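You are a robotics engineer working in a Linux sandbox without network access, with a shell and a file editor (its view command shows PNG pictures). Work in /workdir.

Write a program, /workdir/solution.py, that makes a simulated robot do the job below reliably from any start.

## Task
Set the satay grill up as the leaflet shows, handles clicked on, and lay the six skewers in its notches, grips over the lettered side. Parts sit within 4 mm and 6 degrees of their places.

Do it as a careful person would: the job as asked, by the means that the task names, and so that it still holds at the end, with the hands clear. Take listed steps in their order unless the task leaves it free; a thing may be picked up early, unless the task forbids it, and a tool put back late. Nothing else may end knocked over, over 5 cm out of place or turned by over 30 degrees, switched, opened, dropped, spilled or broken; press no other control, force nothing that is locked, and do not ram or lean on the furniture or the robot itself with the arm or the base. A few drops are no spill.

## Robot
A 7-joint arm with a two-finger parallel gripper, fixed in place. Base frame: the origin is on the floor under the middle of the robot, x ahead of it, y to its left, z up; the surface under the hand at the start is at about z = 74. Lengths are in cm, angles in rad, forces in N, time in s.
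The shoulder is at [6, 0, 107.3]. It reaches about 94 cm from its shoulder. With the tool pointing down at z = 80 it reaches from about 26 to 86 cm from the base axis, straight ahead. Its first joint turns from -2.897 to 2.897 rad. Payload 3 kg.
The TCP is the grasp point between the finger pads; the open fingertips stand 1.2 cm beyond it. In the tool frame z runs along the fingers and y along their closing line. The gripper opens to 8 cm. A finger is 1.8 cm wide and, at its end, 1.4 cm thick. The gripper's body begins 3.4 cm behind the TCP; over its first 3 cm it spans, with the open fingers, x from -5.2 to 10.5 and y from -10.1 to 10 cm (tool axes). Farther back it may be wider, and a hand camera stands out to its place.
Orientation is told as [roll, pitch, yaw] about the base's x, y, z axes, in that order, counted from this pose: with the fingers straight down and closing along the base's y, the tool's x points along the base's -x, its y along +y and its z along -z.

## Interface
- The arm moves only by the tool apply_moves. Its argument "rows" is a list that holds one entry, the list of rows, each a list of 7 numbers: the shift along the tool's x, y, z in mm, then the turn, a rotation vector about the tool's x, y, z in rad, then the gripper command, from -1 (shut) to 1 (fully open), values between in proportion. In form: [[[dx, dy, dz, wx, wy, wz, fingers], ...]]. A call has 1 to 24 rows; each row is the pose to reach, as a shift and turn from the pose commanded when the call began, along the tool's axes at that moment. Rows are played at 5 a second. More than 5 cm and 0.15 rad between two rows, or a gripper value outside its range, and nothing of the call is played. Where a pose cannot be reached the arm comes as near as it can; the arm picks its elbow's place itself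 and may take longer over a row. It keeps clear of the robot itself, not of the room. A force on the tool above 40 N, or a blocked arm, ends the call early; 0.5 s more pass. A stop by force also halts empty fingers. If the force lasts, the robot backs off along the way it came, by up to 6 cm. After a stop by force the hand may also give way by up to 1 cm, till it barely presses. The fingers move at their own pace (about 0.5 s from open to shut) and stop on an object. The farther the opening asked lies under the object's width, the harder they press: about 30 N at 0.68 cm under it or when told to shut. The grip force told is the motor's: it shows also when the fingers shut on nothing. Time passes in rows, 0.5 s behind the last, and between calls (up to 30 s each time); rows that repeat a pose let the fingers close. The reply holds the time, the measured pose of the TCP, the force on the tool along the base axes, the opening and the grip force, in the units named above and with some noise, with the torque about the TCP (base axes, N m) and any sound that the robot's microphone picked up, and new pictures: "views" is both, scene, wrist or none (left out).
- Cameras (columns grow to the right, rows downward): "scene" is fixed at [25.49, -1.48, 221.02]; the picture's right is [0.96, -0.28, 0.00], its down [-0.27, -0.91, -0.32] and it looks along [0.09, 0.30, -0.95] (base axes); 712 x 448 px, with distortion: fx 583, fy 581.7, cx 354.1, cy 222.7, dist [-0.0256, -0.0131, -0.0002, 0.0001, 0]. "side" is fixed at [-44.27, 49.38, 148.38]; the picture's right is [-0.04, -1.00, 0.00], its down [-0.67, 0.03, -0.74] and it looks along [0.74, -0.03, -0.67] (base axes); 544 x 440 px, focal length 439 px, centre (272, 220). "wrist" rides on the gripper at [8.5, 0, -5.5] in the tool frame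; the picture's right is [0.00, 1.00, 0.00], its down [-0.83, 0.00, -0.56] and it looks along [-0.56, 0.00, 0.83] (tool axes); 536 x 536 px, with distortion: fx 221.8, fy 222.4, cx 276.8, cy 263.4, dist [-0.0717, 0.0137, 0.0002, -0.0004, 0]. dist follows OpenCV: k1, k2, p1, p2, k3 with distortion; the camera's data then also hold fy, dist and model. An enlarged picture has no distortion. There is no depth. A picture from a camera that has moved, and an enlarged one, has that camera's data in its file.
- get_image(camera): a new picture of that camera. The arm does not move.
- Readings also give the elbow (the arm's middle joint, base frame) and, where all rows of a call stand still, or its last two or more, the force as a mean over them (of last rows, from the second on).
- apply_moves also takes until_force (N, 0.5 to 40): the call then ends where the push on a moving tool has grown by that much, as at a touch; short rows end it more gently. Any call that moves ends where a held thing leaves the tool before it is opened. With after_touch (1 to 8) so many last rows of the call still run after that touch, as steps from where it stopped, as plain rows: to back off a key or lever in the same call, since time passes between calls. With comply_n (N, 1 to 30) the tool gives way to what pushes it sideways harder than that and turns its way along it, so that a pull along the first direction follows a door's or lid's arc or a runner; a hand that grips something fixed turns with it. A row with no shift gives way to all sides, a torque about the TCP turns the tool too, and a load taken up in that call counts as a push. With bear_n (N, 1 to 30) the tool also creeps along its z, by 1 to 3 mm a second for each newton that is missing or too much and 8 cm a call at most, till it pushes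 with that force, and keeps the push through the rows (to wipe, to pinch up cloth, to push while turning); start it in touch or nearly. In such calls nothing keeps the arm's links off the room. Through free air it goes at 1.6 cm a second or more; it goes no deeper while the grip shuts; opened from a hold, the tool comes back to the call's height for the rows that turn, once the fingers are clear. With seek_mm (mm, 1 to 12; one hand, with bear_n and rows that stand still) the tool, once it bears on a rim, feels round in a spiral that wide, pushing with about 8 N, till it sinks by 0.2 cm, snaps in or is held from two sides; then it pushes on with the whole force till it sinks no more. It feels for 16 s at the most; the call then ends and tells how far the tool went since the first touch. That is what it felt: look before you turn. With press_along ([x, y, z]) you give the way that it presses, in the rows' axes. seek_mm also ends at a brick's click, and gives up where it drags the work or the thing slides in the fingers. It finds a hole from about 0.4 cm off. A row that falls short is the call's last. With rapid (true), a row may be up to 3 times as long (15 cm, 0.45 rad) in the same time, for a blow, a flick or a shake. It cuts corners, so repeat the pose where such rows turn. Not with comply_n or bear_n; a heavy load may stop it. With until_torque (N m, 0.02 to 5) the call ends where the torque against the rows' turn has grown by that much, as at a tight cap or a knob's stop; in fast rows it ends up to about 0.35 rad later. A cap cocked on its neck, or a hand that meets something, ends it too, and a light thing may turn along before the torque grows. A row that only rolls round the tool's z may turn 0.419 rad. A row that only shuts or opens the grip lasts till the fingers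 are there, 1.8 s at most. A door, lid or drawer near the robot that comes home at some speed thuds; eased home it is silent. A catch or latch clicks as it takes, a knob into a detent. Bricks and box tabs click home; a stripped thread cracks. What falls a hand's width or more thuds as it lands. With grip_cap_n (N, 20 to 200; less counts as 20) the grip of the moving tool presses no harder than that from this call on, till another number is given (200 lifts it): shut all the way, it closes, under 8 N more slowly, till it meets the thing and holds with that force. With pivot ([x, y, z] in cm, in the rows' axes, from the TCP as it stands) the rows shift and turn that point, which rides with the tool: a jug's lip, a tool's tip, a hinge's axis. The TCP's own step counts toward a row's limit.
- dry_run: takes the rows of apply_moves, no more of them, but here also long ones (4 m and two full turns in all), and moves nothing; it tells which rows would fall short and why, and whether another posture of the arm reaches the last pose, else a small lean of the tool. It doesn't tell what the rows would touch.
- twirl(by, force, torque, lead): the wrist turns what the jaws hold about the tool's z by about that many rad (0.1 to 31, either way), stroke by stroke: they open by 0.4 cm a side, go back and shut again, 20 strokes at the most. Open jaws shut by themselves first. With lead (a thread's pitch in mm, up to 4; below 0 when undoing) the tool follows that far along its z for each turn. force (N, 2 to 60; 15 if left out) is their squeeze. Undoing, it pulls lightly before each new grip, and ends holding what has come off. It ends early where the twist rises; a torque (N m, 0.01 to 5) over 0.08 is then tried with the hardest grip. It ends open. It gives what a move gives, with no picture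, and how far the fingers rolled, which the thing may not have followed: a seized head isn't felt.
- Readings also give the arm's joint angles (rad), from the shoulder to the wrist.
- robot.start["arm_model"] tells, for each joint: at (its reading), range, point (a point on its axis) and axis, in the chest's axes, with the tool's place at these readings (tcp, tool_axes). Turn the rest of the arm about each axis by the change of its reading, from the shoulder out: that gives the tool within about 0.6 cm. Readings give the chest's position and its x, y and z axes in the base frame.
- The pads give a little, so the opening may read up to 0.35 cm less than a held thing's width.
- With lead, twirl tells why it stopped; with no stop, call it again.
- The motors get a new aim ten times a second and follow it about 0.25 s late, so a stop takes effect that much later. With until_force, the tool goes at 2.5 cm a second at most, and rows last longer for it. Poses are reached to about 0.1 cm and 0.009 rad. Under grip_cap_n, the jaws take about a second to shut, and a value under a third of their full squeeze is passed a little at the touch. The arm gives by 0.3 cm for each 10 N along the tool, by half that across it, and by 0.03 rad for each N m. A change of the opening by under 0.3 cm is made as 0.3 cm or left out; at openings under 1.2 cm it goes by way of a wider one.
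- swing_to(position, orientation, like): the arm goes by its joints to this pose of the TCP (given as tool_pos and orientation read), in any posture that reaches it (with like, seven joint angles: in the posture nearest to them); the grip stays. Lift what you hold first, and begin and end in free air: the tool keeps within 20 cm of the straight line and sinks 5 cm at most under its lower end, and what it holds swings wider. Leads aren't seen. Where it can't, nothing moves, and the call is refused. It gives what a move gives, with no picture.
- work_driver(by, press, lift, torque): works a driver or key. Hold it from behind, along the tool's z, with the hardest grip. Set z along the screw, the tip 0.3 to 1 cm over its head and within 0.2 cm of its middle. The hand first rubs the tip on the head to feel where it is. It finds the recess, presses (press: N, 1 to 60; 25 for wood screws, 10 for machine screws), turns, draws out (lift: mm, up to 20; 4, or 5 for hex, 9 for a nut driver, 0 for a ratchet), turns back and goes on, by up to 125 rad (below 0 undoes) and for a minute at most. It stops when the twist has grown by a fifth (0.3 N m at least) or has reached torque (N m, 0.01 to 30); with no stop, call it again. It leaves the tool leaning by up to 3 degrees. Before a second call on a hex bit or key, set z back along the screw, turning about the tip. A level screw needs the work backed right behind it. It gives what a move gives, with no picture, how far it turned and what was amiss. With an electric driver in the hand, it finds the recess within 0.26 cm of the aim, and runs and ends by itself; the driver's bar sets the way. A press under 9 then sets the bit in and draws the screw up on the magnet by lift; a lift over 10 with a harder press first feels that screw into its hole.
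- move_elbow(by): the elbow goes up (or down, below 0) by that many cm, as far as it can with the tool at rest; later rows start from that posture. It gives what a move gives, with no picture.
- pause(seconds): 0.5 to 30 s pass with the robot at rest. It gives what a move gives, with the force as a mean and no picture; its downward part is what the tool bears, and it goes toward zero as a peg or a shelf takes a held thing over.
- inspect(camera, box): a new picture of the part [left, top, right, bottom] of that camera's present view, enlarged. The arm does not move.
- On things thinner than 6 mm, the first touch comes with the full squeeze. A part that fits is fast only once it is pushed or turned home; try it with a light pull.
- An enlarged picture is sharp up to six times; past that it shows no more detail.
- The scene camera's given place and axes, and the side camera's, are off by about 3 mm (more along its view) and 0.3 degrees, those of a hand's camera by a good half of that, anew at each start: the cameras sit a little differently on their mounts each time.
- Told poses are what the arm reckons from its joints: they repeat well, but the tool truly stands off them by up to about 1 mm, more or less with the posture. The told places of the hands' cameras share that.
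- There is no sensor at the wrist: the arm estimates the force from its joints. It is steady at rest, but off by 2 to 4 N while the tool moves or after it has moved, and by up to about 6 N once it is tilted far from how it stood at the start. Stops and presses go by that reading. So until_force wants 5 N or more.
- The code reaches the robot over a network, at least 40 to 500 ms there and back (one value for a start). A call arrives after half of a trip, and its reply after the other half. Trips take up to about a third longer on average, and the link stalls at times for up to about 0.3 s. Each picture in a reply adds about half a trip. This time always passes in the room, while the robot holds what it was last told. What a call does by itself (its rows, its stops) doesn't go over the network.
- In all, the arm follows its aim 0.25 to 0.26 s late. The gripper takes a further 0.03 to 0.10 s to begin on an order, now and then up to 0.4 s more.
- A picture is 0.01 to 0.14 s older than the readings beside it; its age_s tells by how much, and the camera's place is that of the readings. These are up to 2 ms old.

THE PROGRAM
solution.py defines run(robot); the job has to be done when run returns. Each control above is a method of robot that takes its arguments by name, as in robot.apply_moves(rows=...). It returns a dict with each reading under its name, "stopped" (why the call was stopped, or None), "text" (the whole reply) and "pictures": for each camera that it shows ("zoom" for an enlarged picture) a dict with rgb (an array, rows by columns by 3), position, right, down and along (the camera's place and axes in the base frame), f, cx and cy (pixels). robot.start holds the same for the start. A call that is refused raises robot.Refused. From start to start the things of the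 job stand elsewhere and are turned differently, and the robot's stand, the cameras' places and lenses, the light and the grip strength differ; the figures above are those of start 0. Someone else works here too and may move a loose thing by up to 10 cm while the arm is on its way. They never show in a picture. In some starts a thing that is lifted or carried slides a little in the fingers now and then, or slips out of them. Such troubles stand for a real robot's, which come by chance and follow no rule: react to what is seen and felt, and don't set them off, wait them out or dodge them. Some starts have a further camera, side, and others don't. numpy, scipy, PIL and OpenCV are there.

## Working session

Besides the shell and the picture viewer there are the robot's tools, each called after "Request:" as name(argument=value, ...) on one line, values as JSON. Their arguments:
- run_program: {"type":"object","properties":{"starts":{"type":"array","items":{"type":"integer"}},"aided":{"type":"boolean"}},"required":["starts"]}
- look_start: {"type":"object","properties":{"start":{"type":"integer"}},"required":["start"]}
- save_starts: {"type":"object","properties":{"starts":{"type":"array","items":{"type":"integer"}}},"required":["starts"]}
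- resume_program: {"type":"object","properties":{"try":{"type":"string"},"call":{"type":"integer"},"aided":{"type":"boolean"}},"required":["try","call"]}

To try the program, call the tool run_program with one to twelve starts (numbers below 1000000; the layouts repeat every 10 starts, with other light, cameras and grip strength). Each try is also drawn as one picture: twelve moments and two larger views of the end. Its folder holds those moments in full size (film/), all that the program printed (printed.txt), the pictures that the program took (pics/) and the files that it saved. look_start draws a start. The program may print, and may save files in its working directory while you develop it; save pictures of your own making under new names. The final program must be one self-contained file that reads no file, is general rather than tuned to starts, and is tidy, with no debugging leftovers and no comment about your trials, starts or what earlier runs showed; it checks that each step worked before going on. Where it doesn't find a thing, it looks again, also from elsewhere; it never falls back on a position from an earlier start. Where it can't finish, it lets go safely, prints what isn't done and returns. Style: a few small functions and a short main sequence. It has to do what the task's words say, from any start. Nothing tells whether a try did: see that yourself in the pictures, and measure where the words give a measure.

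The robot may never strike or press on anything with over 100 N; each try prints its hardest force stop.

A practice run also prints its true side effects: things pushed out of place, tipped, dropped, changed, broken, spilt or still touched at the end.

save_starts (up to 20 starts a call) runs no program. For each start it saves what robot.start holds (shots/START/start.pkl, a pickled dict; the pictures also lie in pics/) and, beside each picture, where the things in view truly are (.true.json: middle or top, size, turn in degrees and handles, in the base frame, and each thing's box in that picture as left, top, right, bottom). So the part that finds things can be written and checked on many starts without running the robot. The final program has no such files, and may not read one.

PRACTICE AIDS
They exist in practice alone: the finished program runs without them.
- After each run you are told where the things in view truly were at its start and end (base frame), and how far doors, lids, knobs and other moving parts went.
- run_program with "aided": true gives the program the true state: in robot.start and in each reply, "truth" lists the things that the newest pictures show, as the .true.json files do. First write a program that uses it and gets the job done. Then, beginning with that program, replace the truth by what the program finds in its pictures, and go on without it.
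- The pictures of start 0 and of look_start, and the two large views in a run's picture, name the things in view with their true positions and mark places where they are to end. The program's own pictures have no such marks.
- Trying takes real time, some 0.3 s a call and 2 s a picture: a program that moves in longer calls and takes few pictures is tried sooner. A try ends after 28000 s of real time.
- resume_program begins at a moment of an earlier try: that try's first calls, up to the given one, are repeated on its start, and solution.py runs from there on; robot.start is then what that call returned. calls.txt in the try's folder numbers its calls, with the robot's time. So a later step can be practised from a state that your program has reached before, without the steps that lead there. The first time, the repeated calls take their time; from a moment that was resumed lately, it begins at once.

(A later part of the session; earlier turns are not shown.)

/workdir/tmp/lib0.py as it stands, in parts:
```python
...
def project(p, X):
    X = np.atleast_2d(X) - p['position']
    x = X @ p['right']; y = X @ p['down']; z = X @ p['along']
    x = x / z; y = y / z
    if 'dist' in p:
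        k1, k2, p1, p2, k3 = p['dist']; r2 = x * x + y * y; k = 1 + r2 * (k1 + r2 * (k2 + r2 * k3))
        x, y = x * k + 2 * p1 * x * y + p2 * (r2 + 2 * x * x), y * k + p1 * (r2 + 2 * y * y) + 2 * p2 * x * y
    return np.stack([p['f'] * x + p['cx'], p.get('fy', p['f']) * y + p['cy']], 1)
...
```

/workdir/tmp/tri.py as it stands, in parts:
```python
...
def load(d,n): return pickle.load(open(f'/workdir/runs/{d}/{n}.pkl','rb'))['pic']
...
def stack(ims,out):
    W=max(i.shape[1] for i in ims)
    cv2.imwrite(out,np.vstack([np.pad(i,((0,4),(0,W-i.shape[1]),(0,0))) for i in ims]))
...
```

View /workdir/tmp/a.png

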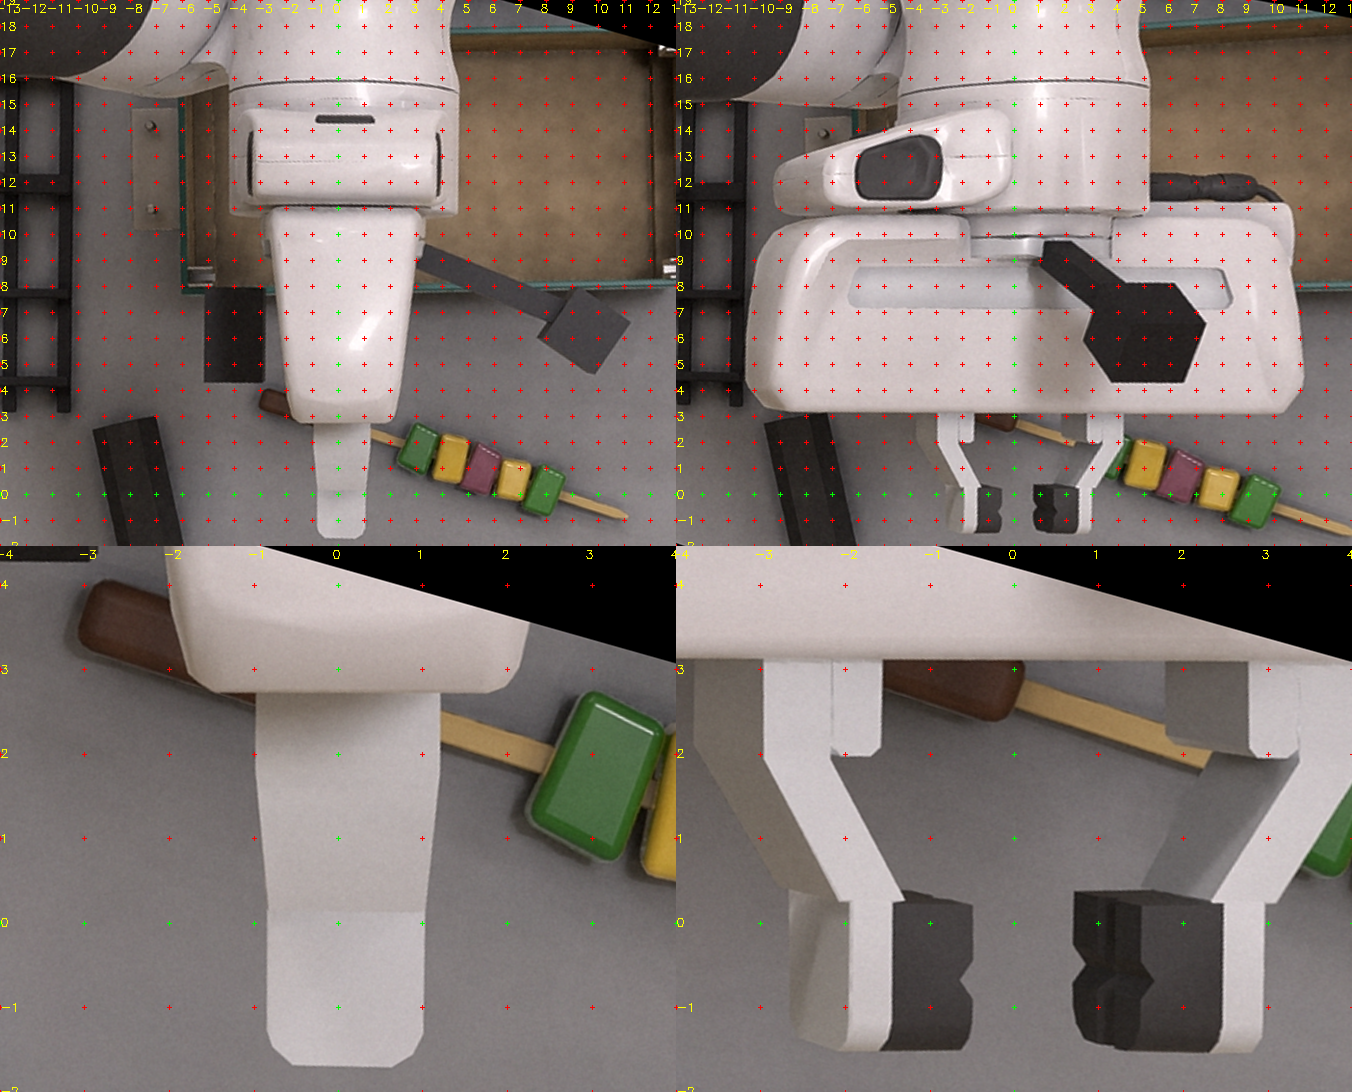

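```bash
mkdir -p /workdir/src; cd /workdir/src; cat > a_geometry.py <<'E'
"""Sets up the satay grill: handles, grate, charcoal, rails and skewers, in the leaflet's order.

Lengths are in cm, angles in rad, poses are 4 x 4 matrices in the base frame.
"""
import itertools
from dataclasses import dataclass, field
from functools import lru_cache

import cv2
import numpy as np
from numpy.linalg import inv, norm
from scipy import ndimage
from scipy.spatial import ConvexHull
from scipy.spatial.transform import Rotation

PI = np.pi
DEG = PI / 180


class Trouble(Exception):
    """A step did not go as planned."""


# ---------------------------------------------------------------- poses

def pose(x=0.0, y=0.0, z=0.0, yaw=0.0, pitch=0.0, roll=0.0):
    T = np.eye(4)
    T[:3, :3] = Rotation.from_euler('xyz', [roll, pitch, yaw]).as_matrix()
    T[:3, 3] = x, y, z
    return T


def step_pose(step):
    """The pose made of a shift and a rotation vector."""
    T = np.eye(4)
    T[:3, :3] = Rotation.from_rotvec(step[3:]).as_matrix()
    T[:3, 3] = step[:3]
    return T


def step_between(A, B):
    """The shift and rotation vector that lead from A to B, in A's axes."""
    D = inv(A) @ B
    return np.r_[D[:3, 3], Rotation.from_matrix(D[:3, :3]).as_rotvec()]


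def shifted(T, x=0.0, y=0.0, z=0.0):
    S = T.copy()
    S[:3, 3] += x, y, z
    return S


def apply(T, points):
    return np.asarray(points, float) @ T[:3, :3].T + T[:3, 3]


def heading(T):
    return np.arctan2(T[1, 0], T[0, 0])


def wrap(angle):
    return (angle + PI) % (2 * PI) - PI


def unit(v):
    return v / (norm(v, axis=-1, keepdims=True) + 1e-12)


def distance(A, B):
    return norm(A[:2, 3] - B[:2, 3])


# ---------------------------------------------------------------- shapes

@dataclass
class Solid:
    """The convex hull of some corners, grown by a radius."""
    corners: np.ndarray
    material: str
    radius: float = 0.0
    traced: bool = True


def span(extent):
    return (-extent, extent) if np.isscalar(extent) else sorted(extent)


def block(x, y, z, material, radius=0.0, traced=True):
    """A block; each extent is a pair of limits or a half width."""
    limits = [(low + radius, high - radius) for low, high in map(span, (x, y, z))]
    return Solid(np.array(list(itertools.product(*limits))), material, radius, traced)


def prism(outline, axis, extent, material, radius=0.0, traced=True):
    corners = [np.insert(np.array(point, float), axis, end) for point in outline for end in span(extent)]
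    return Solid(np.array(corners), material, radius, traced)


class Shape:
    """Convex solids, with the points along their edges that are looked for in pictures."""

    def __init__(self, solids, spacing=0.4):
        self.solids = solids
        self.materials = np.array([solid.material for solid in solids])
        self.corners = np.vstack([solid.corners for solid in solids])
        planes, samples = [], []
        for index, solid in enumerate(solids):
            hull = ConvexHull(solid.corners)
            planes.append(np.unique(hull.equations.round(6), axis=0) - [0, 0, 0, solid.radius])
            if solid.traced:
                samples += [[*row, solid.radius, index] for row in self.edge_samples(hull, spacing)]
        most = max(map(len, planes))
        self.planes = np.array([np.resize(faces, (most, 4)) for faces in planes])
        self.samples = np.array(samples).reshape(-1, 14)

    @staticmethod
    def edge_samples(hull, spacing):
        """Rows of a point, its edge's direction and the normals of the two faces there."""
        for a, neighbours in enumerate(hull.neighbors):
            for b in neighbours:
                normal_a, normal_b = hull.equations[[a, b], :3]
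                if a > b or normal_a @ normal_b > 0.9999:
                    continue
                start, end = hull.points[np.intersect1d(hull.simplices[a], hull.simplices[b])]
                length = norm(end - start)
                count = int(np.ceil(length / spacing)) if length > 0.15 else 0
                for share in (np.arange(count) + 0.5) / max(count, 1):
                    yield [*(start + share * (end - start)), *unit(end - start), *normal_a, *normal_b]

    def entries(self, T, eye, points):
        """Where the rays from the eye enter each solid: 1 is at the point, infinity a miss."""
        back = inv(T)
        eye = apply(back, eye)
        rate = np.einsum('nc,skc->nsk', apply(back, points) - eye, self.planes[..., :3]) + 1e-12
        crossing = -(self.planes[..., :3] @ eye + self.planes[..., 3]) / rate
        enter = np.where(rate < 0, crossing, 0).max(axis=2)
        leave = np.where(rate > 0, crossing, np.inf).min(axis=2)
        return np.where(enter < leave, enter, np.inf)

    def outline(self, T, eye, others=()):
        """Visible silhouette points, with their edge directions, outward normals and materials."""
        point = apply(T, self.samples[:, :3])
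        along, normal_a, normal_b = (self.samples[:, i:i + 3] @ T[:3, :3].T for i in (3, 6, 9))
        ray = point - eye
        keep = ((normal_a * ray).sum(1) < 0) != ((normal_b * ray).sum(1) < 0)
        keep &= np.abs((unit(ray) * along).sum(1)) < 0.97
        out = unit(np.cross(along, ray))
        out *= np.sign((out * (normal_a + normal_b)).sum(1))[:, None]
        point, along, out = (point + self.samples[:, 12:13] * out)[keep], along[keep], out[keep]
        owner = self.samples[keep, 13].astype(int)
        material = self.materials[owner]
        keep = np.ones(len(point), bool)
        for shape, place in [(self, T), *others]:
            for aside in (0.12,) if shape is self else (-0.1, 0.2):
                entry = shape.entries(place, eye, point + aside * out)
                if shape is self:
                    entry[np.arange(len(owner)), owner] = np.inf
                alike = (shape.materials == material[:, None]) & (material[:, None] != 'steel')
                keep &= ~((entry < 0.99) | (np.isfinite(entry) & alike)).any(axis=1)
        return point[keep], along[keep], out[keep], material[keep]
E
cat > b_parts.py <<'E'


# ---------------------------------------------------------------- the kit

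# The firebox: origin on the table, x along it, the lettered side towards -y.
LENGTH, WIDTH, WALL, FLOOR, RIM = 14.5, 7.3, 0.4, 1.2, 10.1
TAB, PEG_TOP, PEG_X, PEG_Y = 6.5, 7.8, 16.3, 2.4
LEDGE, SLOT_FLOOR, SLOT_Y = 4.3, 8.1, 6.32
NOTCHES = 4.5 * (np.arange(6) - 2.5)
NOTCH_FLOOR = 2.7
SIDES = (-1, 1)


def firebox_shape():
    solids = []
    for side in SIDES:
        for x, y in ((LENGTH, (side * (WIDTH - WALL), side * WIDTH)), ((side * (LENGTH - WALL), side * LENGTH), WIDTH)):
            solids += [block(x, y, (RIM - 0.02, RIM), 'teal'), block(x, y, (FLOOR, RIM - 0.02), 'lining', traced=False)]
        solids += [block(LENGTH, (side * (WIDTH - 0.02), side * WIDTH), (FLOOR, RIM), 'teal'),
                   block((side * (LENGTH - 0.02), side * LENGTH), WIDTH, (FLOOR, RIM), 'teal'),
                   block((side * LENGTH, side * 17.5), 3.5, (TAB - 0.3, TAB), 'steel', traced=False)]
        solids += [block((side * 12.7, side * (LENGTH - WALL)), (end * 5.8, end * (WIDTH - WALL)), (7.8, RIM + 0.1),
                         'steel', traced=False) for end in SIDES]
    return Shape(solids + [block(LENGTH, WIDTH, (FLOOR, FLOOR + 1), 'lining', traced=False)], 0.8)


def grate_shape():
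    bars = [block((x - 0.35, x + 0.35), 13.8, (0, 0.7), 'black') for x in (-5.0, -1.67, 1.67, 5.0)]
    ribs = [block(5.4, (y - half, y + half), (0, 1.5), 'black', 0.1)
            for y, half in ((-12.0, 0.27), (-6.55, 0.27), (0, 0.55), (6.55, 0.27), (12.0, 0.27))]
    return Shape(bars + ribs + [block(2.0, 0.45, (1.2, 4.5), 'black', 0.2)], 0.7)


def rail_shape():
    solids = [block(13.95, 0.15, (0, NOTCH_FLOOR), 'steel')]
    for left, right in zip(np.r_[-14.67, NOTCHES], np.r_[NOTCHES, 14.67]):
        tooth = [(max(left + 0.4, -13.95), NOTCH_FLOOR), (left + 0.72, 3.6), (right - 0.72, 3.6),
                 (min(right - 0.4, 13.95), NOTCH_FLOOR)]
        solids += [prism(tooth, 1, 0.15, 'steel'), block((left + 0.72, right - 0.72), 0.15, (3.59, 3.6), 'steel')]
    return Shape(solids + [block((x - 0.4, x + 0.4), 0.15, (2.69, NOTCH_FLOOR), 'steel') for x in NOTCHES])


def skewer_shape(food_width, food_height):
    """Origin on the stick in the middle of the food, x towards the tip."""
    point = [(8.4, -0.29), (8.4, 0.29), (9.2, 0.1), (9.2, -0.1)]
    return Shape([block((-14.0, -9.2), 0.7, 0.6, 'brown', 0.25), block((-9.2, 8.4), 0.29, 0.12, 'bamboo'),
                  prism(point, 2, 0.12, 'bamboo'), block(5.15, food_width / 2, food_height / 2, 'food', traced=False)], 0.3)


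@lru_cache(64)
def hand_shape(opening):
    """The hand in the tool's frame."""
    solids = [prism([(-2.0, -3.4), (2.0, -3.4), (2.7, -10.6), (-2.7, -10.6)], 1, 10.2, 'white'),
              block((-5.2, -2.0), 1.7, (-8.2, -4.5), 'white'),
              prism([(9.4, -4.6), (10.9, -6.6), (9.0, -8.0), (7.6, -6.0)], 1, 1.6, 'camera'),
              block(4.6, (-9.2, 9.2), (-14.5, -10.6), 'white')]
    for side in SIDES:
        inner, outer = side * opening / 2, side * (opening / 2 + 1.4)
        shank = [(inner + side * 0.8, -0.55), (outer, -0.55), (outer + side * 1.1, -2.3),
                 (outer + side * 1.1, -3.4), (inner + side * 0.8, -3.4)]
        solids += [block(0.9, (inner, outer), (-0.55, 1.2), 'black'), prism(shank, 0, 1.05, 'white')]
    for solid in solids:
        solid.traced = False
    return Shape(solids)


FIREBOX = firebox_shape()
GRATE = grate_shape()
RAIL = rail_shape()
HANDLE = Shape([block(4.2, 1.1, (0, 1.35), 'brown'), block(4.2, 1.1, (1.3, 2.4), 'brown', 0.25)], 0.25)
LOG = Shape([prism([(1.96 * np.cos(a), 1.7 + 1.96 * np.sin(a)) for a in np.arange(6) * PI / 3], 0, 4.25, 'black')], 0.3)
SHRIMP = skewer_shape(3.3, 1.4)
VEGETABLE = skewer_shape(2.9, 1.7)
E
cat > ../tmp/stats.py <<'E'
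import sys,json,pickle,glob
exec(open('/workdir/src/a_geometry.py').read()+open('/workdir/src/b_parts.py').read())
sys.path.insert(0,'/workdir/tmp')
from lib0 import project
def truth(s):
    T={}
    for c in ('scene','wrist','side'):
        for t in json.load(open(f'/workdir/shots/{s}/pics/000_{c}.true.json'))['things']: T[(t['name'],tuple(t['centre']))]=t
    return list(T.values())
res={}
for s in range(20):
    d=pickle.load(open(f'/workdir/shots/{s}/start.pkl','rb')); tr=truth(s)
    for cam in ('wrist','scene'):
        p=d['pictures'][cam]; im=p['rgb'].astype(float); H,W=im.shape[:2]
        def col(P):
            P=np.atleast_2d(P); uv=project(p,P).round().astype(int)
            ok=(uv[:,0]>=0)&(uv[:,0]<W)&(uv[:,1]>=0)&(uv[:,1]<(320 if cam=='wrist' else H))&(unit(P-p['position'])@p['along']>0.6)
            return im[uv[ok,1],uv[ok,0]]
        out={}
        for t in tr:
            T=pose(*t['centre'],np.radians(t['yaw'])); n=t['name']; L=np.linspace(-1,1,9)
            def add(k,pts): out.setdefault(k,[]).append(col(apply(T,pts)))
            if n=='charcoal log': add('log',[(0,3*l,1) for l in L]); add('table',[(4,3*l,-1.7) for l in L]+[(-4,3*l,-1.7) for l in L])
            if n=='grill handle': add('handle',[(0,3*l,0.6) for l in L])
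            if n=='grill firebox': add('lining',[(9*l,0,-2.5) for l in L]); add('table',[(12*l,15,-5.1) for l in L])
            if n=='notched rail': add('wood',[(6*l,k,-1.8) for l in L for k in (-1.2,1.2)])
            if 'skewer' in n:
                add('grip',[(0,-9.2+1.5*l,0.3) for l in L]); add('stick',[(0,-4.7+1.5*l,0) for l in L])
                if t['foot_top_z'][0]>74.5: add('board',[(2.3,-5+l,-0.7) for l in L])
        m={k:np.median(np.vstack(v),0) for k,v in out.items() if len(np.vstack(v))>4}
        if 'table' in m:
            res.setdefault((cam,'tableabs'),[]).append(m['table'])
            for k in m: res.setdefault((cam,k),[]).append(m[k]/m['table'])
for k,v in res.items():
    v=np.array(v); f=np.c_[np.log(v.mean(1)),np.log(v[:,0]/v[:,1]),np.log(v[:,1]/v[:,2])]
    print(k,len(v),*[np.percentile(f[:,i],[5,50,95]).round(2) for i in range(3)])
E
python3 ../tmp/stats.py
```

```text
('wrist', 'tableabs') 19 [4.02 4.42 4.77] [-0.06  0.05  0.21] [-0.01  0.06  0.33]
('wrist', 'lining') 17 [-0.55 -0.03  0.38] [-0.85  0.1   0.18] [-0.17  0.2   0.28]
('wrist', 'table') 19 [0. 0. 0.] [0. 0. 0.] [0. 0. 0.]
('wrist', 'log') 12 [-1.02 -0.89 -0.37] [-0.06  0.03  0.07] [-0.13  0.03  0.06]
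('wrist', 'wood') 19 [-0.92 -0.27  0.14] [0.06 0.2  0.32] [0.06 0.21 0.44]
('wrist', 'grip') 15 [-0.7  -0.31  0.18] [0.05 0.25 0.37] [-0.14  0.14  0.33]
('wrist', 'stick') 15 [-0.11  0.33  0.81] [-0.09  0.11  0.24] [-0.05  0.18  0.32]
('wrist', 'board') 13 [0.37 0.55 0.82] [-0.13  0.03  0.1 ] [-0.25  0.03  0.06]
('scene', 'tableabs') 20 [4.38 4.58 4.78] [-0.02  0.03  0.07] [-0.03  0.02  0.07]
('scene', 'lining') 20 [-0.17 -0.01  0.1 ] [0.12 0.15 0.16] [0.23 0.25 0.27]
('scene', 'table') 20 [0. 0. 0.] [0. 0. 0.] [0. 0. 0.]
('scene', 'log') 20 [-1.   -0.95 -0.74] [0.02 0.04 0.08] [0.03 0.05 0.07]
('scene', 'wood') 20 [-1.12 -0.3  -0.09] [0.06 0.2  0.29] [0.1  0.24 0.47]
('scene', 'grip') 20 [-0.62 -0.42  0.34] [0.03 0.28 0.33] [0.05 0.18 0.23]
('scene', 'stick') 20 [0.2  0.3  0.47] [0.03 0.09 0.15] [0.05 0.19 0.31]
('scene', 'board') 20 [0.35 0.48 0.64] [0.02 0.04 0.05] [0.04 0.06 0.07]
('scene', 'handle') 20 [-1.03 -0.62 -0.08] [0.04 0.31 0.4 ] [0.02 0.22 0.33]
('wrist', 'handle') 10 [-0.71 -0.57 -0.14] [0.26 0.33 0.4 ] [0.07 0.22 0.35]
```

```bash
cd /workdir/tmp; cat > t5.py <<'E'
from tri import *
D='004_start3'
def c(n,x,y,r=4):
    im=load(D,n)['rgb'][::-1,::-1].astype(float); return im[y%536-r:y%536+r+1,x%536-r:x%536+r+1].reshape(-1,3).mean(0)
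def show(n,t,**k):
    T=c(n,*t)
    print(n,'table',T.round())
    for name,xy in k.items():
        v=c(n,*xy[:2],*(xy[2:] or [4]))/T; print('   ',name,np.round([np.log(v.mean()),np.log(v[0]/v[1]),np.log(v[1]/v[2])],2))
show('handle',(450,190),top=(250,230),side=(250,310),dark=(190,200),grate=(400,68),t2=(100,450),shadow=(240,335))
show('log',(650,130),top=(760,260),side=(850,300))
show('rail',(1300,370),teal=(1250,105),wood=(1330,315),wood2=(1465,308),wood3=(1330,255),floor=(1200,480),lin=(1350,25),steel=(1130,285))
show('sk',(1110,620),board=(1300,800),grip=(1440,1005),stick=(1330,1010,2),shrimp=(1240,985),green=(1283,610),yellow=(1367,608),purple=(1338,610),floor=(1600,800))
show('tabA',(300,450),rim=(226,200,2),rim2=(100,42,2),tab=(260,280),lin=(100,300),lin2=(100,80),board=(450,200),stick=(450,271,2))
show('tabA3',(1300,400),teal=(1340,190),tab=(1330,270),lin=(1340,80))
E
python3 t5.py
```

```text
handle table [120. 119. 120.]
    top [-0.92  0.43  0.35]
    side [-1.17  0.4   0.35]
    dark [-0.93  0.43  0.35]
    grate [-1.8   0.03 -0.02]
    t2 [-0.12  0.02  0.01]
    shadow [-0.53  0.02  0.01]
log table [116. 115. 116.]
    top [-1.2   0.05  0.07]
    side [-1.34  0.04  0.03]
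rail table [108. 105. 107.]
    teal [-0.84 -0.73  0.09]
    wood [-0.5   0.29  0.43]
    wood2 [-0.05  0.25  0.34]
    wood3 [-0.5   0.25  0.38]
    floor [-0.26  0.19  0.23]
    lin [-0.47  0.17  0.32]
    steel [-0.22 -0.    0.01]
sk table [113. 112. 114.]
    board [-0.28  0.11  0.11]
    grip [-0.39  0.25  0.13]
    stick [0.04 0.18 0.46]
    shrimp [-0.09  0.33  0.48]
    green [-0.49 -0.63  1.03]
    yellow [0.23 0.16 0.84]
    purple [-0.25  0.45 -0.13]
    floor [ 0.19 -0.    0.  ]
tabA table [128. 127. 131.]
    rim [-0.75 -0.4   0.1 ]
    rim2 [-0.97 -0.54  0.11]
    tab [0.24 0.03 0.04]
    lin [-0.76  0.18  0.35]
    lin2 [-0.5   0.17  0.32]
    board [0.32 0.04 0.06]
    stick [0.09 0.15 0.43]
tabA3 table [63. 61. 61.]
    teal [-0.68 -0.68  0.1 ]
    tab [-0.16 -0.09  0.06]
    lin [0.37 0.12 0.24]
```

```bash
cd /workdir/tmp; cat > t6.py <<'E'
from tri import *
import glob
pts=[(44,33,74),(62,0,74),(62,28,74),(43,-2.0,74),(46,-8,74.8),(52,14,76.2),(64,5,74)]
for f in sorted(glob.glob('../runs/004_start3/*.pkl')+glob.glob('../runs/007_start3/c*.pkl')):
    p=pickle.load(open(f,'rb'))['pic']; im=p['rgb']; H,W=im.shape[:2]
    if 'dist' not in p and 'cz' not in f: continue
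    uv=project(p,np.array(pts)).round().astype(int); s=''
    for (u,v),P in zip(uv,pts):
        ok=5<u<W-5 and 5<v<(320 if 'dist' in p else H-5) and (np.array(P)-p['position'])@p['along']>5
        s+=('%4d'%im[v-3:v+4,u-3:u+4].mean() if ok else '   .')
    print(f.split('/')[-1][:9].ljust(10),s,' mean',im.mean().round(), 'hand',im[500:520,200:300].mean((0,1)).round())
E
python3 t6.py
```

```text
grate1_f.   146   .  77   .   .   .   .  mean 101.0 hand [120. 112. 106.]
grate1c_f   131   .  68   .   .   .   .  mean 90.0 hand [107. 100.  95.]
grate2_f.   128   .  94   .   .  98  70  mean 96.0 hand [123. 115. 111.]
grate2c_f   123   .  90   .   .  93  67  mean 91.0 hand [117. 110. 105.]
handle_f.     .   .   .   .   .   .   .  mean 96.0 hand [133. 125. 120.]
log_f.pkl   121   .   .   .   .   .   .  mean 103.0 hand [132. 126. 121.]
rail_f.pk   137   .   . 134 179   .   .  mean 102.0 hand [130. 120. 114.]
raill_f.p   131   .   . 129 173   .   .  mean 98.0 hand [124. 115. 109.]
railr_f.p   144   .   . 140 187   .   .  mean 107.0 hand [135. 125. 119.]
sk2_f.pkl     .  70   .   . 184   . 104  mean 117.0 hand [121. 110. 103.]
sk_f.pkl      . 110   . 113 139 111   .  mean 107.0 hand [116. 106.  98.]
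tabA2_f.p     .   .  83  87 156 100   .  mean 99.0 hand [124. 117. 112.]
tabA3_f.p     . 109   .  98 142   . 113  mean 116.0 hand [121. 111. 103.]
tabA_f.pk   125  64  66 121 170  62  69  mean 103.0 hand [130. 124. 120.]
tabB2_f.p    68   .  71   .   . 103 109  mean 97.0 hand [127. 120. 116.]
tabB_f.pk    20   .  81   .   .  86 108  mean 91.0 hand [107.  99.  93.]
c0.pkl       93  64  41   .   .  95  85  mean 97.0 hand [125. 117. 112.]
c1.pkl       25   .  72   .   .  84   .  mean 89.0 hand [103.  96.  90.]
c2.pkl       72   .  77   9   .  96   .  mean 90.0 hand [107.  99.  91.]
c3.pkl       98   .  55   .   . 104   .  mean 101.0 hand [125. 119. 113.]
c4.pkl       98   .  57   .   .  60   .  mean 83.0 hand [126. 119. 114.]
c5.pkl      120   .  77   .   .   .   .  mean 98.0 hand [120. 113. 108.]
c6.pkl       16   .  64   .   .  60   .  mean 72.0 hand [91. 83. 77.]
c7.pkl        .   .   .   .   .   .   .  mean 95.0 hand [104.  96.  91.]
c8.pkl      128   . 107   .   .   .   .  mean 93.0 hand [99. 91. 82.]
c9.pkl       28   . 103   .   .  69   .  mean 81.0 hand [109. 101.  92.]
cz0.pkl      99   .  47   .   . 103  94  mean 92.0 hand [143. 136. 130.]
cz1.pkl      27   .  88   .   .  96   .  mean 90.0 hand [119. 106.  90.]
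cz2.pkl      77   .  79   .   .  99   .  mean 85.0 hand [92. 72. 54.]
cz3.pkl      99  78  42  33   . 102 110  mean 95.0 hand [106.  94.  78.]
cz4.pkl     105   .  60   .   .  64 114  mean 68.0 hand [86. 76. 62.]
cz5.pkl     129   .  89   .   .   .   .  mean 97.0 hand [111. 108. 109.]
cz6.pkl      15   .  67   .   .  58   .  mean 61.0 hand [113. 110. 111.]
cz7.pkl       .   .   .   .   .   .   .  mean 88.0 hand [108.  97.  82.]
cz8.pkl     122   .   .   .   .   .   .  mean 88.0 hand [76. 59. 43.]
cz9.pkl      33   . 113   .   .  76   .  mean 76.0 hand [88. 73. 56.]
```

```bash
cd /workdir/src; cat > c_seeing.py <<'E'


# ---------------------------------------------------------------- pictures

def ramp(value, low, high):
    return np.clip((value - low) / (high - low), 0, 1)


def likeness(material, colour):
    """How well colours (log brightness, log red/green, log green/blue) suit a material, 0 to 1."""
    _, red, yellow = np.moveaxis(colour, -1, 0)
    if material == 'teal':
        return ramp(-red, 0.06, 0.2) * ramp(yellow, 0.5, 0.3)
    if material == 'brown':
        return ramp(red - 0.5 * yellow, 0.06, 0.14)
    if material == 'bamboo':
        return ramp(yellow - 0.7 * red, 0.08, 0.2) * ramp(red, -0.1, 0)
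    if material == 'wood':
        return ramp(red, 0.08, 0.16) * ramp(yellow, 0.12, 0.24)
    if material == 'green':
        return ramp(-red, 0.08, 0.2) * ramp(yellow, 0.25, 0.45)
    if material == 'food':
        return ramp(np.hypot(red, yellow), 0.18, 0.32)
    return ramp(np.hypot(red, yellow), 0.2, 0.1)


@dataclass
class Camera:
    """What has been learnt about a camera: the error of its told pose, and its colour cast."""
    mount: np.ndarray = field(default_factory=lambda: np.eye(4))
    cast: np.ndarray = field(default_factory=lambda: np.zeros(3))


class View:
    """A picture with its geometry; `hidden` lists (shape, pose) of what rides in front of the lens."""

    def __init__(self, picture, camera, hidden=()):
        self.picture, self.camera, self.hidden = picture, camera, list(hidden)
        axes = np.column_stack([picture['right'], picture['down'], picture['along']])
        self.told = step_pose(np.r_[picture['position'], Rotation.from_matrix(axes).as_rotvec()])
        rgb = picture['rgb'].astype(np.float32) + 4
        red, green, blue = cv2.split(np.log(cv2.GaussianBlur(rgb, (0, 0), 0.8)))
        self.image = cv2.merge([np.log(cv2.GaussianBlur(rgb.mean(axis=2), (0, 0), 0.6)), red - green, green - blue])

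    @property
    def frame(self):
        return self.told @ self.camera.mount

    @property
    def eye(self):
        return self.frame[:3, 3]

    def project(self, points):
        """Pixel positions; far outside the picture for points that the lens does not take in."""
        local = apply(inv(self.frame), points)
        depth = np.maximum(local[..., 2], 1e-3)
        x, y = np.clip(local[..., 0] / depth, -2, 2), np.clip(local[..., 1] / depth, -2, 2)
        k1, k2, p1, p2, k3 = self.picture.get('dist', np.zeros(5))
        r2 = x * x + y * y
        gain = 1 + r2 * (k1 + r2 * (k2 + r2 * k3))
        u = self.picture['f'] * (x * gain + 2 * p1 * x * y + p2 * (r2 + 2 * x * x)) + self.picture['cx']
        v = self.picture.get('fy', self.picture['f']) * (y * gain + p1 * (r2 + 2 * y * y) + 2 * p2 * x * y) + self.picture['cy']
        return np.where(((r2 < 3.5) & (depth > 1))[..., None], np.stack([u, v], -1) - 0.5, -1000.0)

    def sees(self, points, margin=3):
        pixel = self.project(points)
        return ((pixel > margin) & (pixel < np.array(self.image.shape[1::-1]) - 1 - margin)).all(axis=-1)

    def colours(self, points):
        """The colours at a two-dimensional array of points."""
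        pixel = self.project(points).astype(np.float32)
        return cv2.remap(self.image, pixel, None, cv2.INTER_LINEAR, borderMode=cv2.BORDER_REPLICATE) - self.camera.cast


# ---------------------------------------------------------------- fitting shapes to edges

def edge_candidates(view, shape, T, reach, others):
    """For each outline point: how a step of the part or camera moves it, and the edges found across it."""
    point, along, out, material = shape.outline(T, view.eye, [*view.hidden, *others])
    seen = view.sees(point, 6)
    point, along, out, material = point[seen], along[seen], out[seen], material[seen]
    if len(point) == 0:
        return np.zeros((0, 12)), np.zeros((0, 41)), np.zeros((0, 41)), np.zeros(0)
    pixel = 0.02 / norm(view.project(point + 0.02 * out) - view.project(point), axis=1)
    stride = np.maximum(0.7 * pixel, reach / 20)[:, None]
    offset = stride * np.arange(-23, 24)
    line = point[:, None] + offset[..., None] * out[:, None]
    colour = np.mean([view.colours(line + (k * pixel[:, None] * along)[:, None]) for k in (-1.5, 0, 1.5)], axis=0)
    change = norm((colour[:, 2:] - colour[:, :-2]) * [1, 1.2, 1], axis=2)
    before, middle, after = change[:, 1:-3], change[:, 2:-2], change[:, 3:-1]
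    peak = (middle >= before) & (middle > after)
    offset = offset[:, 3:-3] + peak * stride * 0.5 * (after - before) / np.maximum(2 * middle - before - after, 1e-6)
    strength = peak * middle ** 2 / (middle ** 2 + 0.12 ** 2)
    for name in set(material) - {'steel'}:
        inside, outside = colour[material == name, :-6], colour[material == name, 6:]
        if name == 'black':
            gate = ramp(outside[..., 0] - inside[..., 0], 0.05, 0.35) * (0.4 + 0.6 * likeness('plain', inside))
        else:
            gate = likeness(name, inside) * (1 - 0.7 * likeness(name, outside))
        strength[material == name] *= gate
    levers = []
    for frame, sign in ((T, 1), (view.frame, -1)):
        normal = sign * out @ frame[:3, :3]
        levers += [normal, np.cross(apply(inv(frame), point), normal)]
    return np.hstack(levers), offset, strength, pixel


@dataclass
class Fit:
    pose: np.ndarray
    support: float
    points: int

    def good(self, support=0.5, points=20):
        return self.support >= support and self.points >= points


def fit(shape, guess, views, slack, reach=0.6, others=(), mount_slack=(1e-6,) * 6):
    """Move a shape from the guess onto the pictures' edges.

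    The slack says how far each of the six freedoms (in the shape's axes) is likely to be off.
    With mount_slack the camera's mount is corrected along with it.
    """
    T, camera = guess, views[0].camera
    mount = camera.mount
    stiffness = 1 / np.r_[slack, mount_slack] ** 2
    for reach in (reach, reach / 2, min(reach / 4, 0.2)):
        found = [edge_candidates(view, shape, T, reach, others) for view in views]
        lever, offset, strength, pixel = (np.concatenate(column) for column in zip(*found))
        if len(pixel) < 8:
            return Fit(guess, 0.0, len(pixel))
        drift = np.r_[step_between(guess, T), step_between(mount, camera.mount)]
        step, rows = np.zeros(12), np.arange(len(pixel))
        for share in (0.7, 0.5, 0.35, 0.25, 0.2, 0.2):
            window = np.hypot(share * reach, 1.2 * pixel)
            score = strength * np.exp(-0.5 * ((offset - (lever @ step)[:, None]) / window[:, None]) ** 2)
            best = score.argmax(axis=1)
            weight = score[rows, best] / (pixel ** 2 + 0.06 ** 2) * min(1, 40 * len(views) / len(pixel))
            step = np.linalg.solve((lever.T * weight) @ lever + np.diag(stiffness),
                                   lever.T @ (weight * offset[rows, best]) - stiffness * drift)
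        T = T @ step_pose(step[:6])
        camera.mount = camera.mount @ step_pose(step[6:])
    near = np.abs(offset - (lever @ step)[:, None]) < (1.2 * pixel + 0.04)[:, None]
    return Fit(T, float(ramp((strength * near).max(axis=1), 0.1, 0.4).mean()), len(pixel))
E
cat > ../tmp/dev.py <<'E'
import sys,json,pickle,glob,time
for _f in sorted(glob.glob('/workdir/src/[a-y]_*.py')): exec(compile(open(_f).read(),_f,'exec'))
np.set_printoptions(precision=2,suppress=True,linewidth=170)
def toolpose(pos,ori):
    T=np.eye(4); T[:3,:3]=Rotation.from_euler('xyz',ori).as_matrix()@np.diag([-1.,1,-1]); T[:3,3]=pos; return T
def oldview(run,name,cam,opening=8.0):
    d=pickle.load(open(f'/workdir/runs/{run}/{name}.pkl','rb'))
    return View(d['pic'],cam,[(hand_shape(opening),toolpose(d['tool_pos'],d['orientation']))])
def six(T):
    r=Rotation.from_matrix(T[:3,:3]).as_euler('xyz',degrees=True); return np.r_[T[:3,3],r[::-1]]
def draw(view,items,scale=1,others=(),gamma=0.7):
    im=(255*(view.picture['rgb'][:,:,::-1]/255.)**gamma).astype(np.uint8)
    im=cv2.resize(im,None,fx=scale,fy=scale,interpolation=cv2.INTER_CUBIC)
    for shape,T in items:
        P,_,_,_=shape.outline(T,view.eye,[*view.hidden,*others])
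        for u,v in (view.project(P)+0.5)*scale-0.5:
            if u>-100: cv2.circle(im,(int(round(u*16)),int(round(v*16))),14,(0,0,255),-1,cv2.LINE_AA,4)
    return im
def sheet(ims,cols,out='/workdir/tmp/a.png'):
    H=max(i.shape[0] for i in ims); W=max(i.shape[1] for i in ims); rows=(len(ims)+cols-1)//cols
    M=np.zeros((rows*H,cols*W,3),np.uint8)
    for k,i in enumerate(ims): M[k//cols*H:k//cols*H+i.shape[0],k%cols*W:k%cols*W+i.shape[1]]=i
    cv2.imwrite(out,M)
E
cd ../tmp; cat > t7.py <<'E'
from dev import *
for pre in ('c','cz'):
    cam=Camera()
    V=[oldview('007_start3',f'{pre}{k}',cam) for k in range(10)]
    G=pose(52,14.6,74,-92*DEG)
    t=time.time()
    f=fit(FIREBOX,G,V,[2,2,1,1e-4,1e-4,0.1],0.8,mount_slack=[.2,.2,.2,.004,.004,.004])
    print(pre,time.time()-t,six(f.pose),f.support,f.points,six(cam.mount))
    for v in V:
        g=fit(FIREBOX,f.pose,[v],[2,2,1,1e-4,1e-4,0.1],0.3); print('  ',six(inv(f.pose)@g.pose)[:4],round(g.support,2),g.points)
    # residual by edge
    R={}
    for v in V:
        lever,off,st,px=edge_candidates(v,FIREBOX,f.pose,0.3,())
        P,al,out,m=FIREBOX.outline(f.pose,v.eye,v.hidden); s=v.sees(P,6); P=apply(inv(f.pose),P[s]); out=out[s]@f.pose[:3,:3]; al=al[s]@f.pose[:3,:3]
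        b=(st*np.exp(-0.5*(off/0.25)**2)).argmax(1); r=off[np.arange(len(b)),b]; ok=st[np.arange(len(b)),b]>0.3
        for p,o,a,x in zip(P[ok],out[ok],al[ok],r[ok]):
            k=np.abs(a).argmax(); sg=np.sign(p); sg[2]=1
            key=(int(k),)+tuple(np.round(np.delete(p*sg,k),1).tolist())
            R.setdefault(key,[]).append(np.r_[np.delete(o*sg,k),x])
    for k,v in sorted(R.items()):
        v=np.array(v)
        if len(v)>25: print(k,len(v),np.linalg.solve(v[:,:2].T@v[:,:2]+0.5*np.eye(2),v[:,:2].T@v[:,2]),'mean n',v[:,:2].mean(0),'mean r',v[:,2].mean().round(3))
    if pre=='c': sheet([draw(V[k],[(FIREBOX,f.pose)],1.3) for k in (0,1,4,7)],2)
E
python3 t7.py
```

```text
c 0.06323575973510742 [ 52.   14.6  74.  -92.    0.    0. ] 0.0 0 [0. 0. 0. 0. 0. 0.]
   [0. 0. 0. 0.] 0.0 0
   [0. 0. 0. 0.] 0.0 0
   [0. 0. 0. 0.] 0.0 0
   [0. 0. 0. 0.] 0.0 0
   [0. 0. 0. 0.] 0.0 0
   [0. 0. 0. 0.] 0.0 0
   [0. 0. 0. 0.] 0.0 0
   [0. 0. 0. 0.] 0.0 0
   [0. 0. 0. 0.] 0.0 0
   [0. 0. 0. 0.] 0.0 0
cz 0.05835413932800293 [ 52.   14.6  74.  -92.    0.    0. ] 0.0 0 [0. 0. 0. 0. 0. 0.]
   [0. 0. 0. 0.] 0.0 0
   [0. 0. 0. 0.] 0.0 0
   [0. 0. 0. 0.] 0.0 0
   [0. 0. 0. 0.] 0.0 0
   [0. 0. 0. 0.] 0.0 0
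   [0. 0. 0. 0.] 0.0 0
   [0. 0. 0. 0.] 0.0 0
   [0. 0. 0. 0.] 0.0 0
   [0. 0. 0. 0.] 0.0 0
   [0. 0. 0. 0.] 0.0 0
```

View /workdir/tmp/a.png

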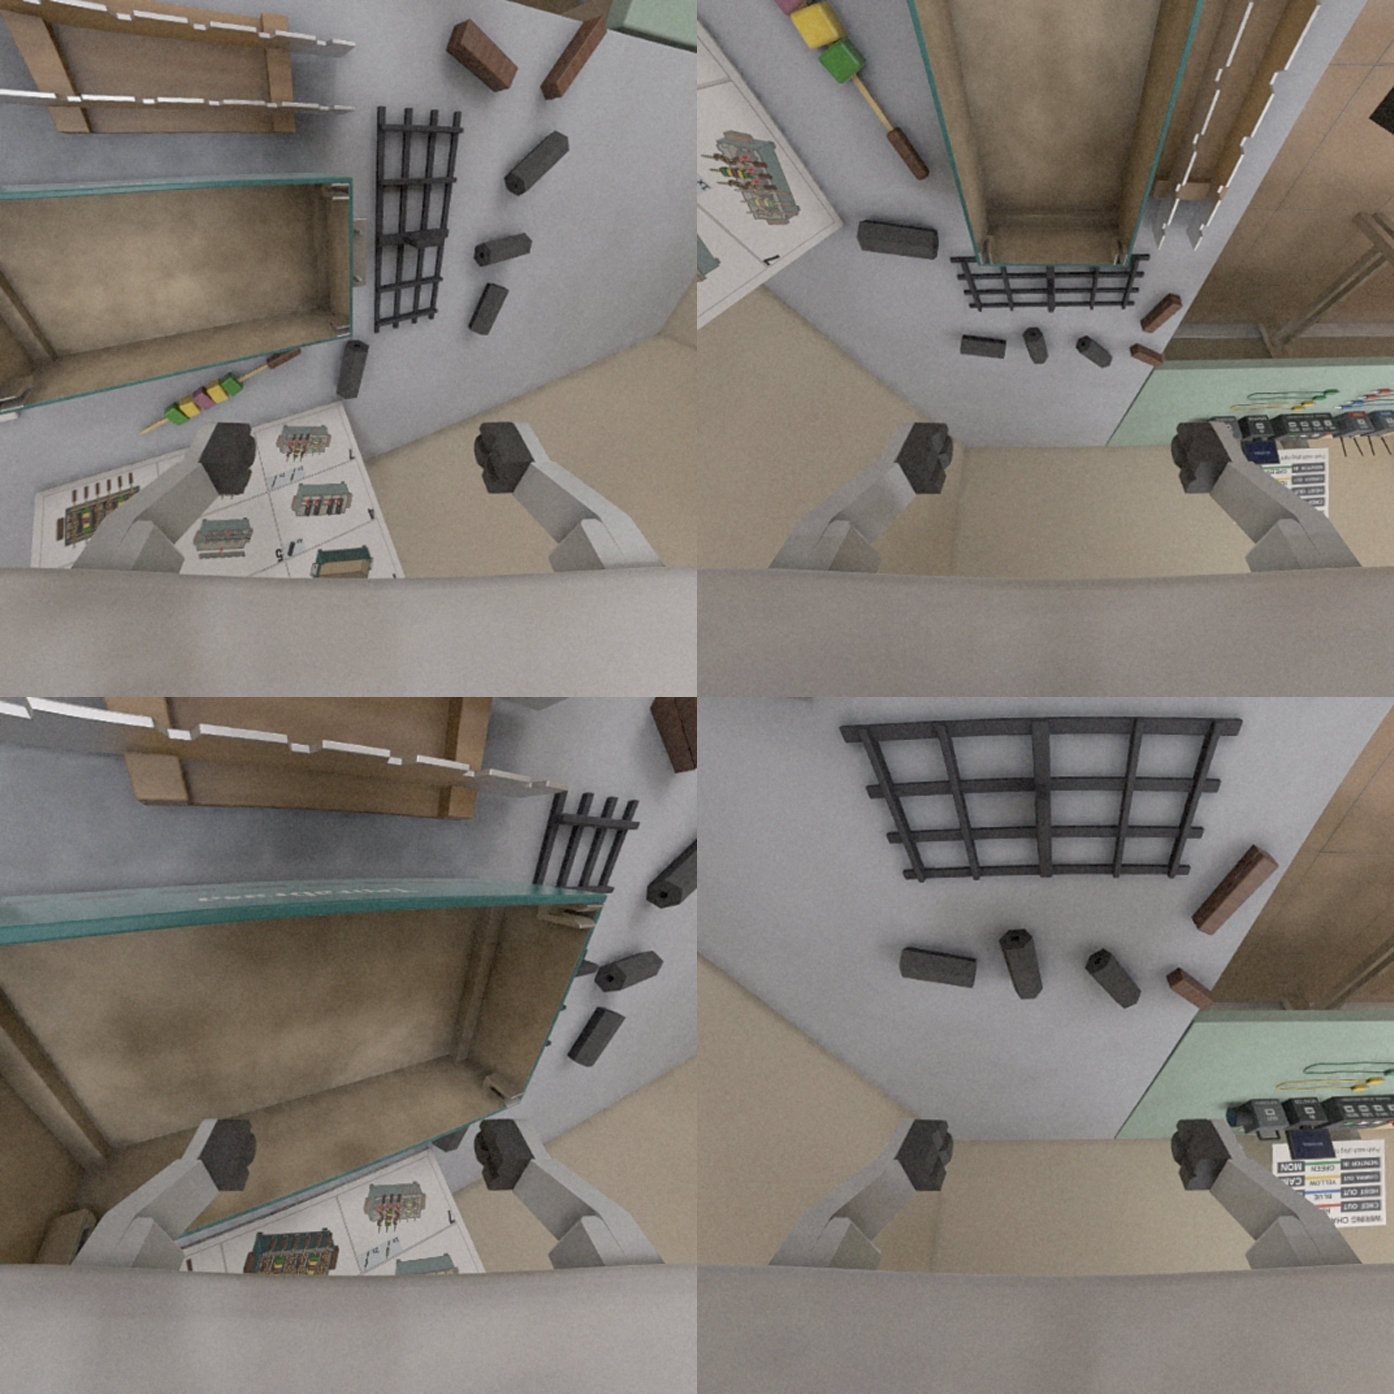

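```bash
cd /workdir/tmp; sed -i 's/return np.where(enter < leave, enter, np.inf)/return np.where((0 < enter) \& (enter < leave), enter, np.inf)/' ../src/a_geometry.py; python3 -c "
import pickle
for n in ['h0','h1','h2']+[f'c{k}' for k in range(10)]:
    d=pickle.load(open(f'../runs/007_start3/{n}.pkl','rb')); print(n,d['tool_pos'],d['orientation'])"; python3 t7.py
```

```text
h0 [68.02, 19.98, 118.05] [0.375, -1.568, -0.379]
h1 [68.02, 19.99, 118.01] [-1.568, 0.002, 1.567]
h2 [67.97, 20.14, 118.1] [-1.55, 1.154, 1.58]
c0 [51.9, 21.79, 102.5] [0.417, 0.007, -0.009]
c1 [51.94, 19.15, 103.47] [0.007, -0.421, 1.56]
c2 [52.91, 21.76, 102.54] [-0.417, -0.021, 3.1]
c3 [51.93, 22.73, 105.1] [0.11, 0.408, -1.29]
c4 [51.73, 13.95, 88.03] [0.421, 0.003, -0.009]
c5 [51.92, 37.72, 98.64] [0.415, 0.005, -0.013]
c6 [51.69, 13.99, 87.99] [0.005, -0.424, 1.566]
c7 [52.06, 42.29, 100.76] [0.009, -0.417, 1.557]
c8 [53.0, 37.76, 98.65] [-0.421, -0.025, 3.101]
c9 [52.72, 13.95, 88.04] [-0.42, -0.026, 3.101]
c 0.28405332565307617 [ 52.01  14.5   74.   -91.59  -0.    -0.  ] 0.6978625454055926 1369 [-0.2   0.17  0.1  -0.04 -0.02  0.29]
   [ 0.06 -0.03  0.06 -0.22] 0.75 195
   [-0.06 -0.03 -0.03  0.03] 0.87 130
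   [0.06 0.06 0.07 0.2 ] 0.79 186
   [-0.   -0.01 -0.04  0.1 ] 0.58 230
   [ 0.01  0.01 -0.01  0.14] 0.54 165
   [-0.02 -0.03  0.05 -0.4 ] 0.76 87
   [-0.    0.02 -0.01 -0.1 ] 0.61 138
   [0. 0. 0. 0.] 0.0 0
   [-0.03  0.07  0.04  0.37] 0.85 77
   [-0.1  -0.02  0.   -0.21] 0.63 164
(0, 6.9, 10.1) 86 [0.04 0.05] mean n [-0.99  0.13] mean r -0.029
(0, 7.3, 1.2) 70 [-0.18 -0.34] mean n [ 1.   -0.07] mean r -0.158
(0, 7.3, 10.1) 480 [0.   0.01] mean n [0.79 0.54] mean r 0.005
(1, 14.1, 10.1) 37 [-0.06 -0.26] mean n [-0.97  0.18] mean r 0.01
(1, 14.5, 10.1) 165 [-0.    0.02] mean n [0.83 0.43] mean r 0.009
(2, 14.5, 7.3) 115 [ 0.01 -0.07] mean n [0.49 0.69] mean r -0.042
cz 0.26940083503723145 [ 52.02  14.47  74.01 -91.59   0.    -0.  ] 0.7976259004729053 1061 [-0.17  0.15  0.09 -0.05 -0.06  0.19]
   [ 0.    0.   -0.02 -0.08] 0.76 157
   [-0.04 -0.01 -0.06  0.01] 1.0 128
   [0.02 0.02 0.03 0.07] 0.84 153
   [-0.01  0.01 -0.02  0.03] 0.99 161
   [ 0.02  0.01 -0.   -0.03] 0.62 127
   [ 0.44  1.16 -1.38 -0.17] 0.94 51
   [-0.39 -0.01 -0.01  0.01] 0.61 122
   [-0.  0.  0.  0.] 0.0 0
   [ 0.29 -0.6  -0.55 -0.38] 0.9 41
   [-0.16 -0.09 -0.03 -0.3 ] 0.71 129
(0, 6.9, 10.1) 61 [0.02 0.02] mean n [-0.99  0.14] mean r -0.017
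(0, 7.3, 1.2) 54 [-0.24 -0.38] mean n [ 1.   -0.07] mean r -0.216
(0, 7.3, 10.1) 427 [-0.01  0.02] mean n [0.81 0.51] mean r -0.001
(1, 14.5, 10.1) 222 [-0.01  0.01] mean n [0.78 0.51] mean r 0.002
(2, 14.5, 7.3) 102 [ 0.03 -0.15] mean n [0.54 0.65] mean r -0.084
```

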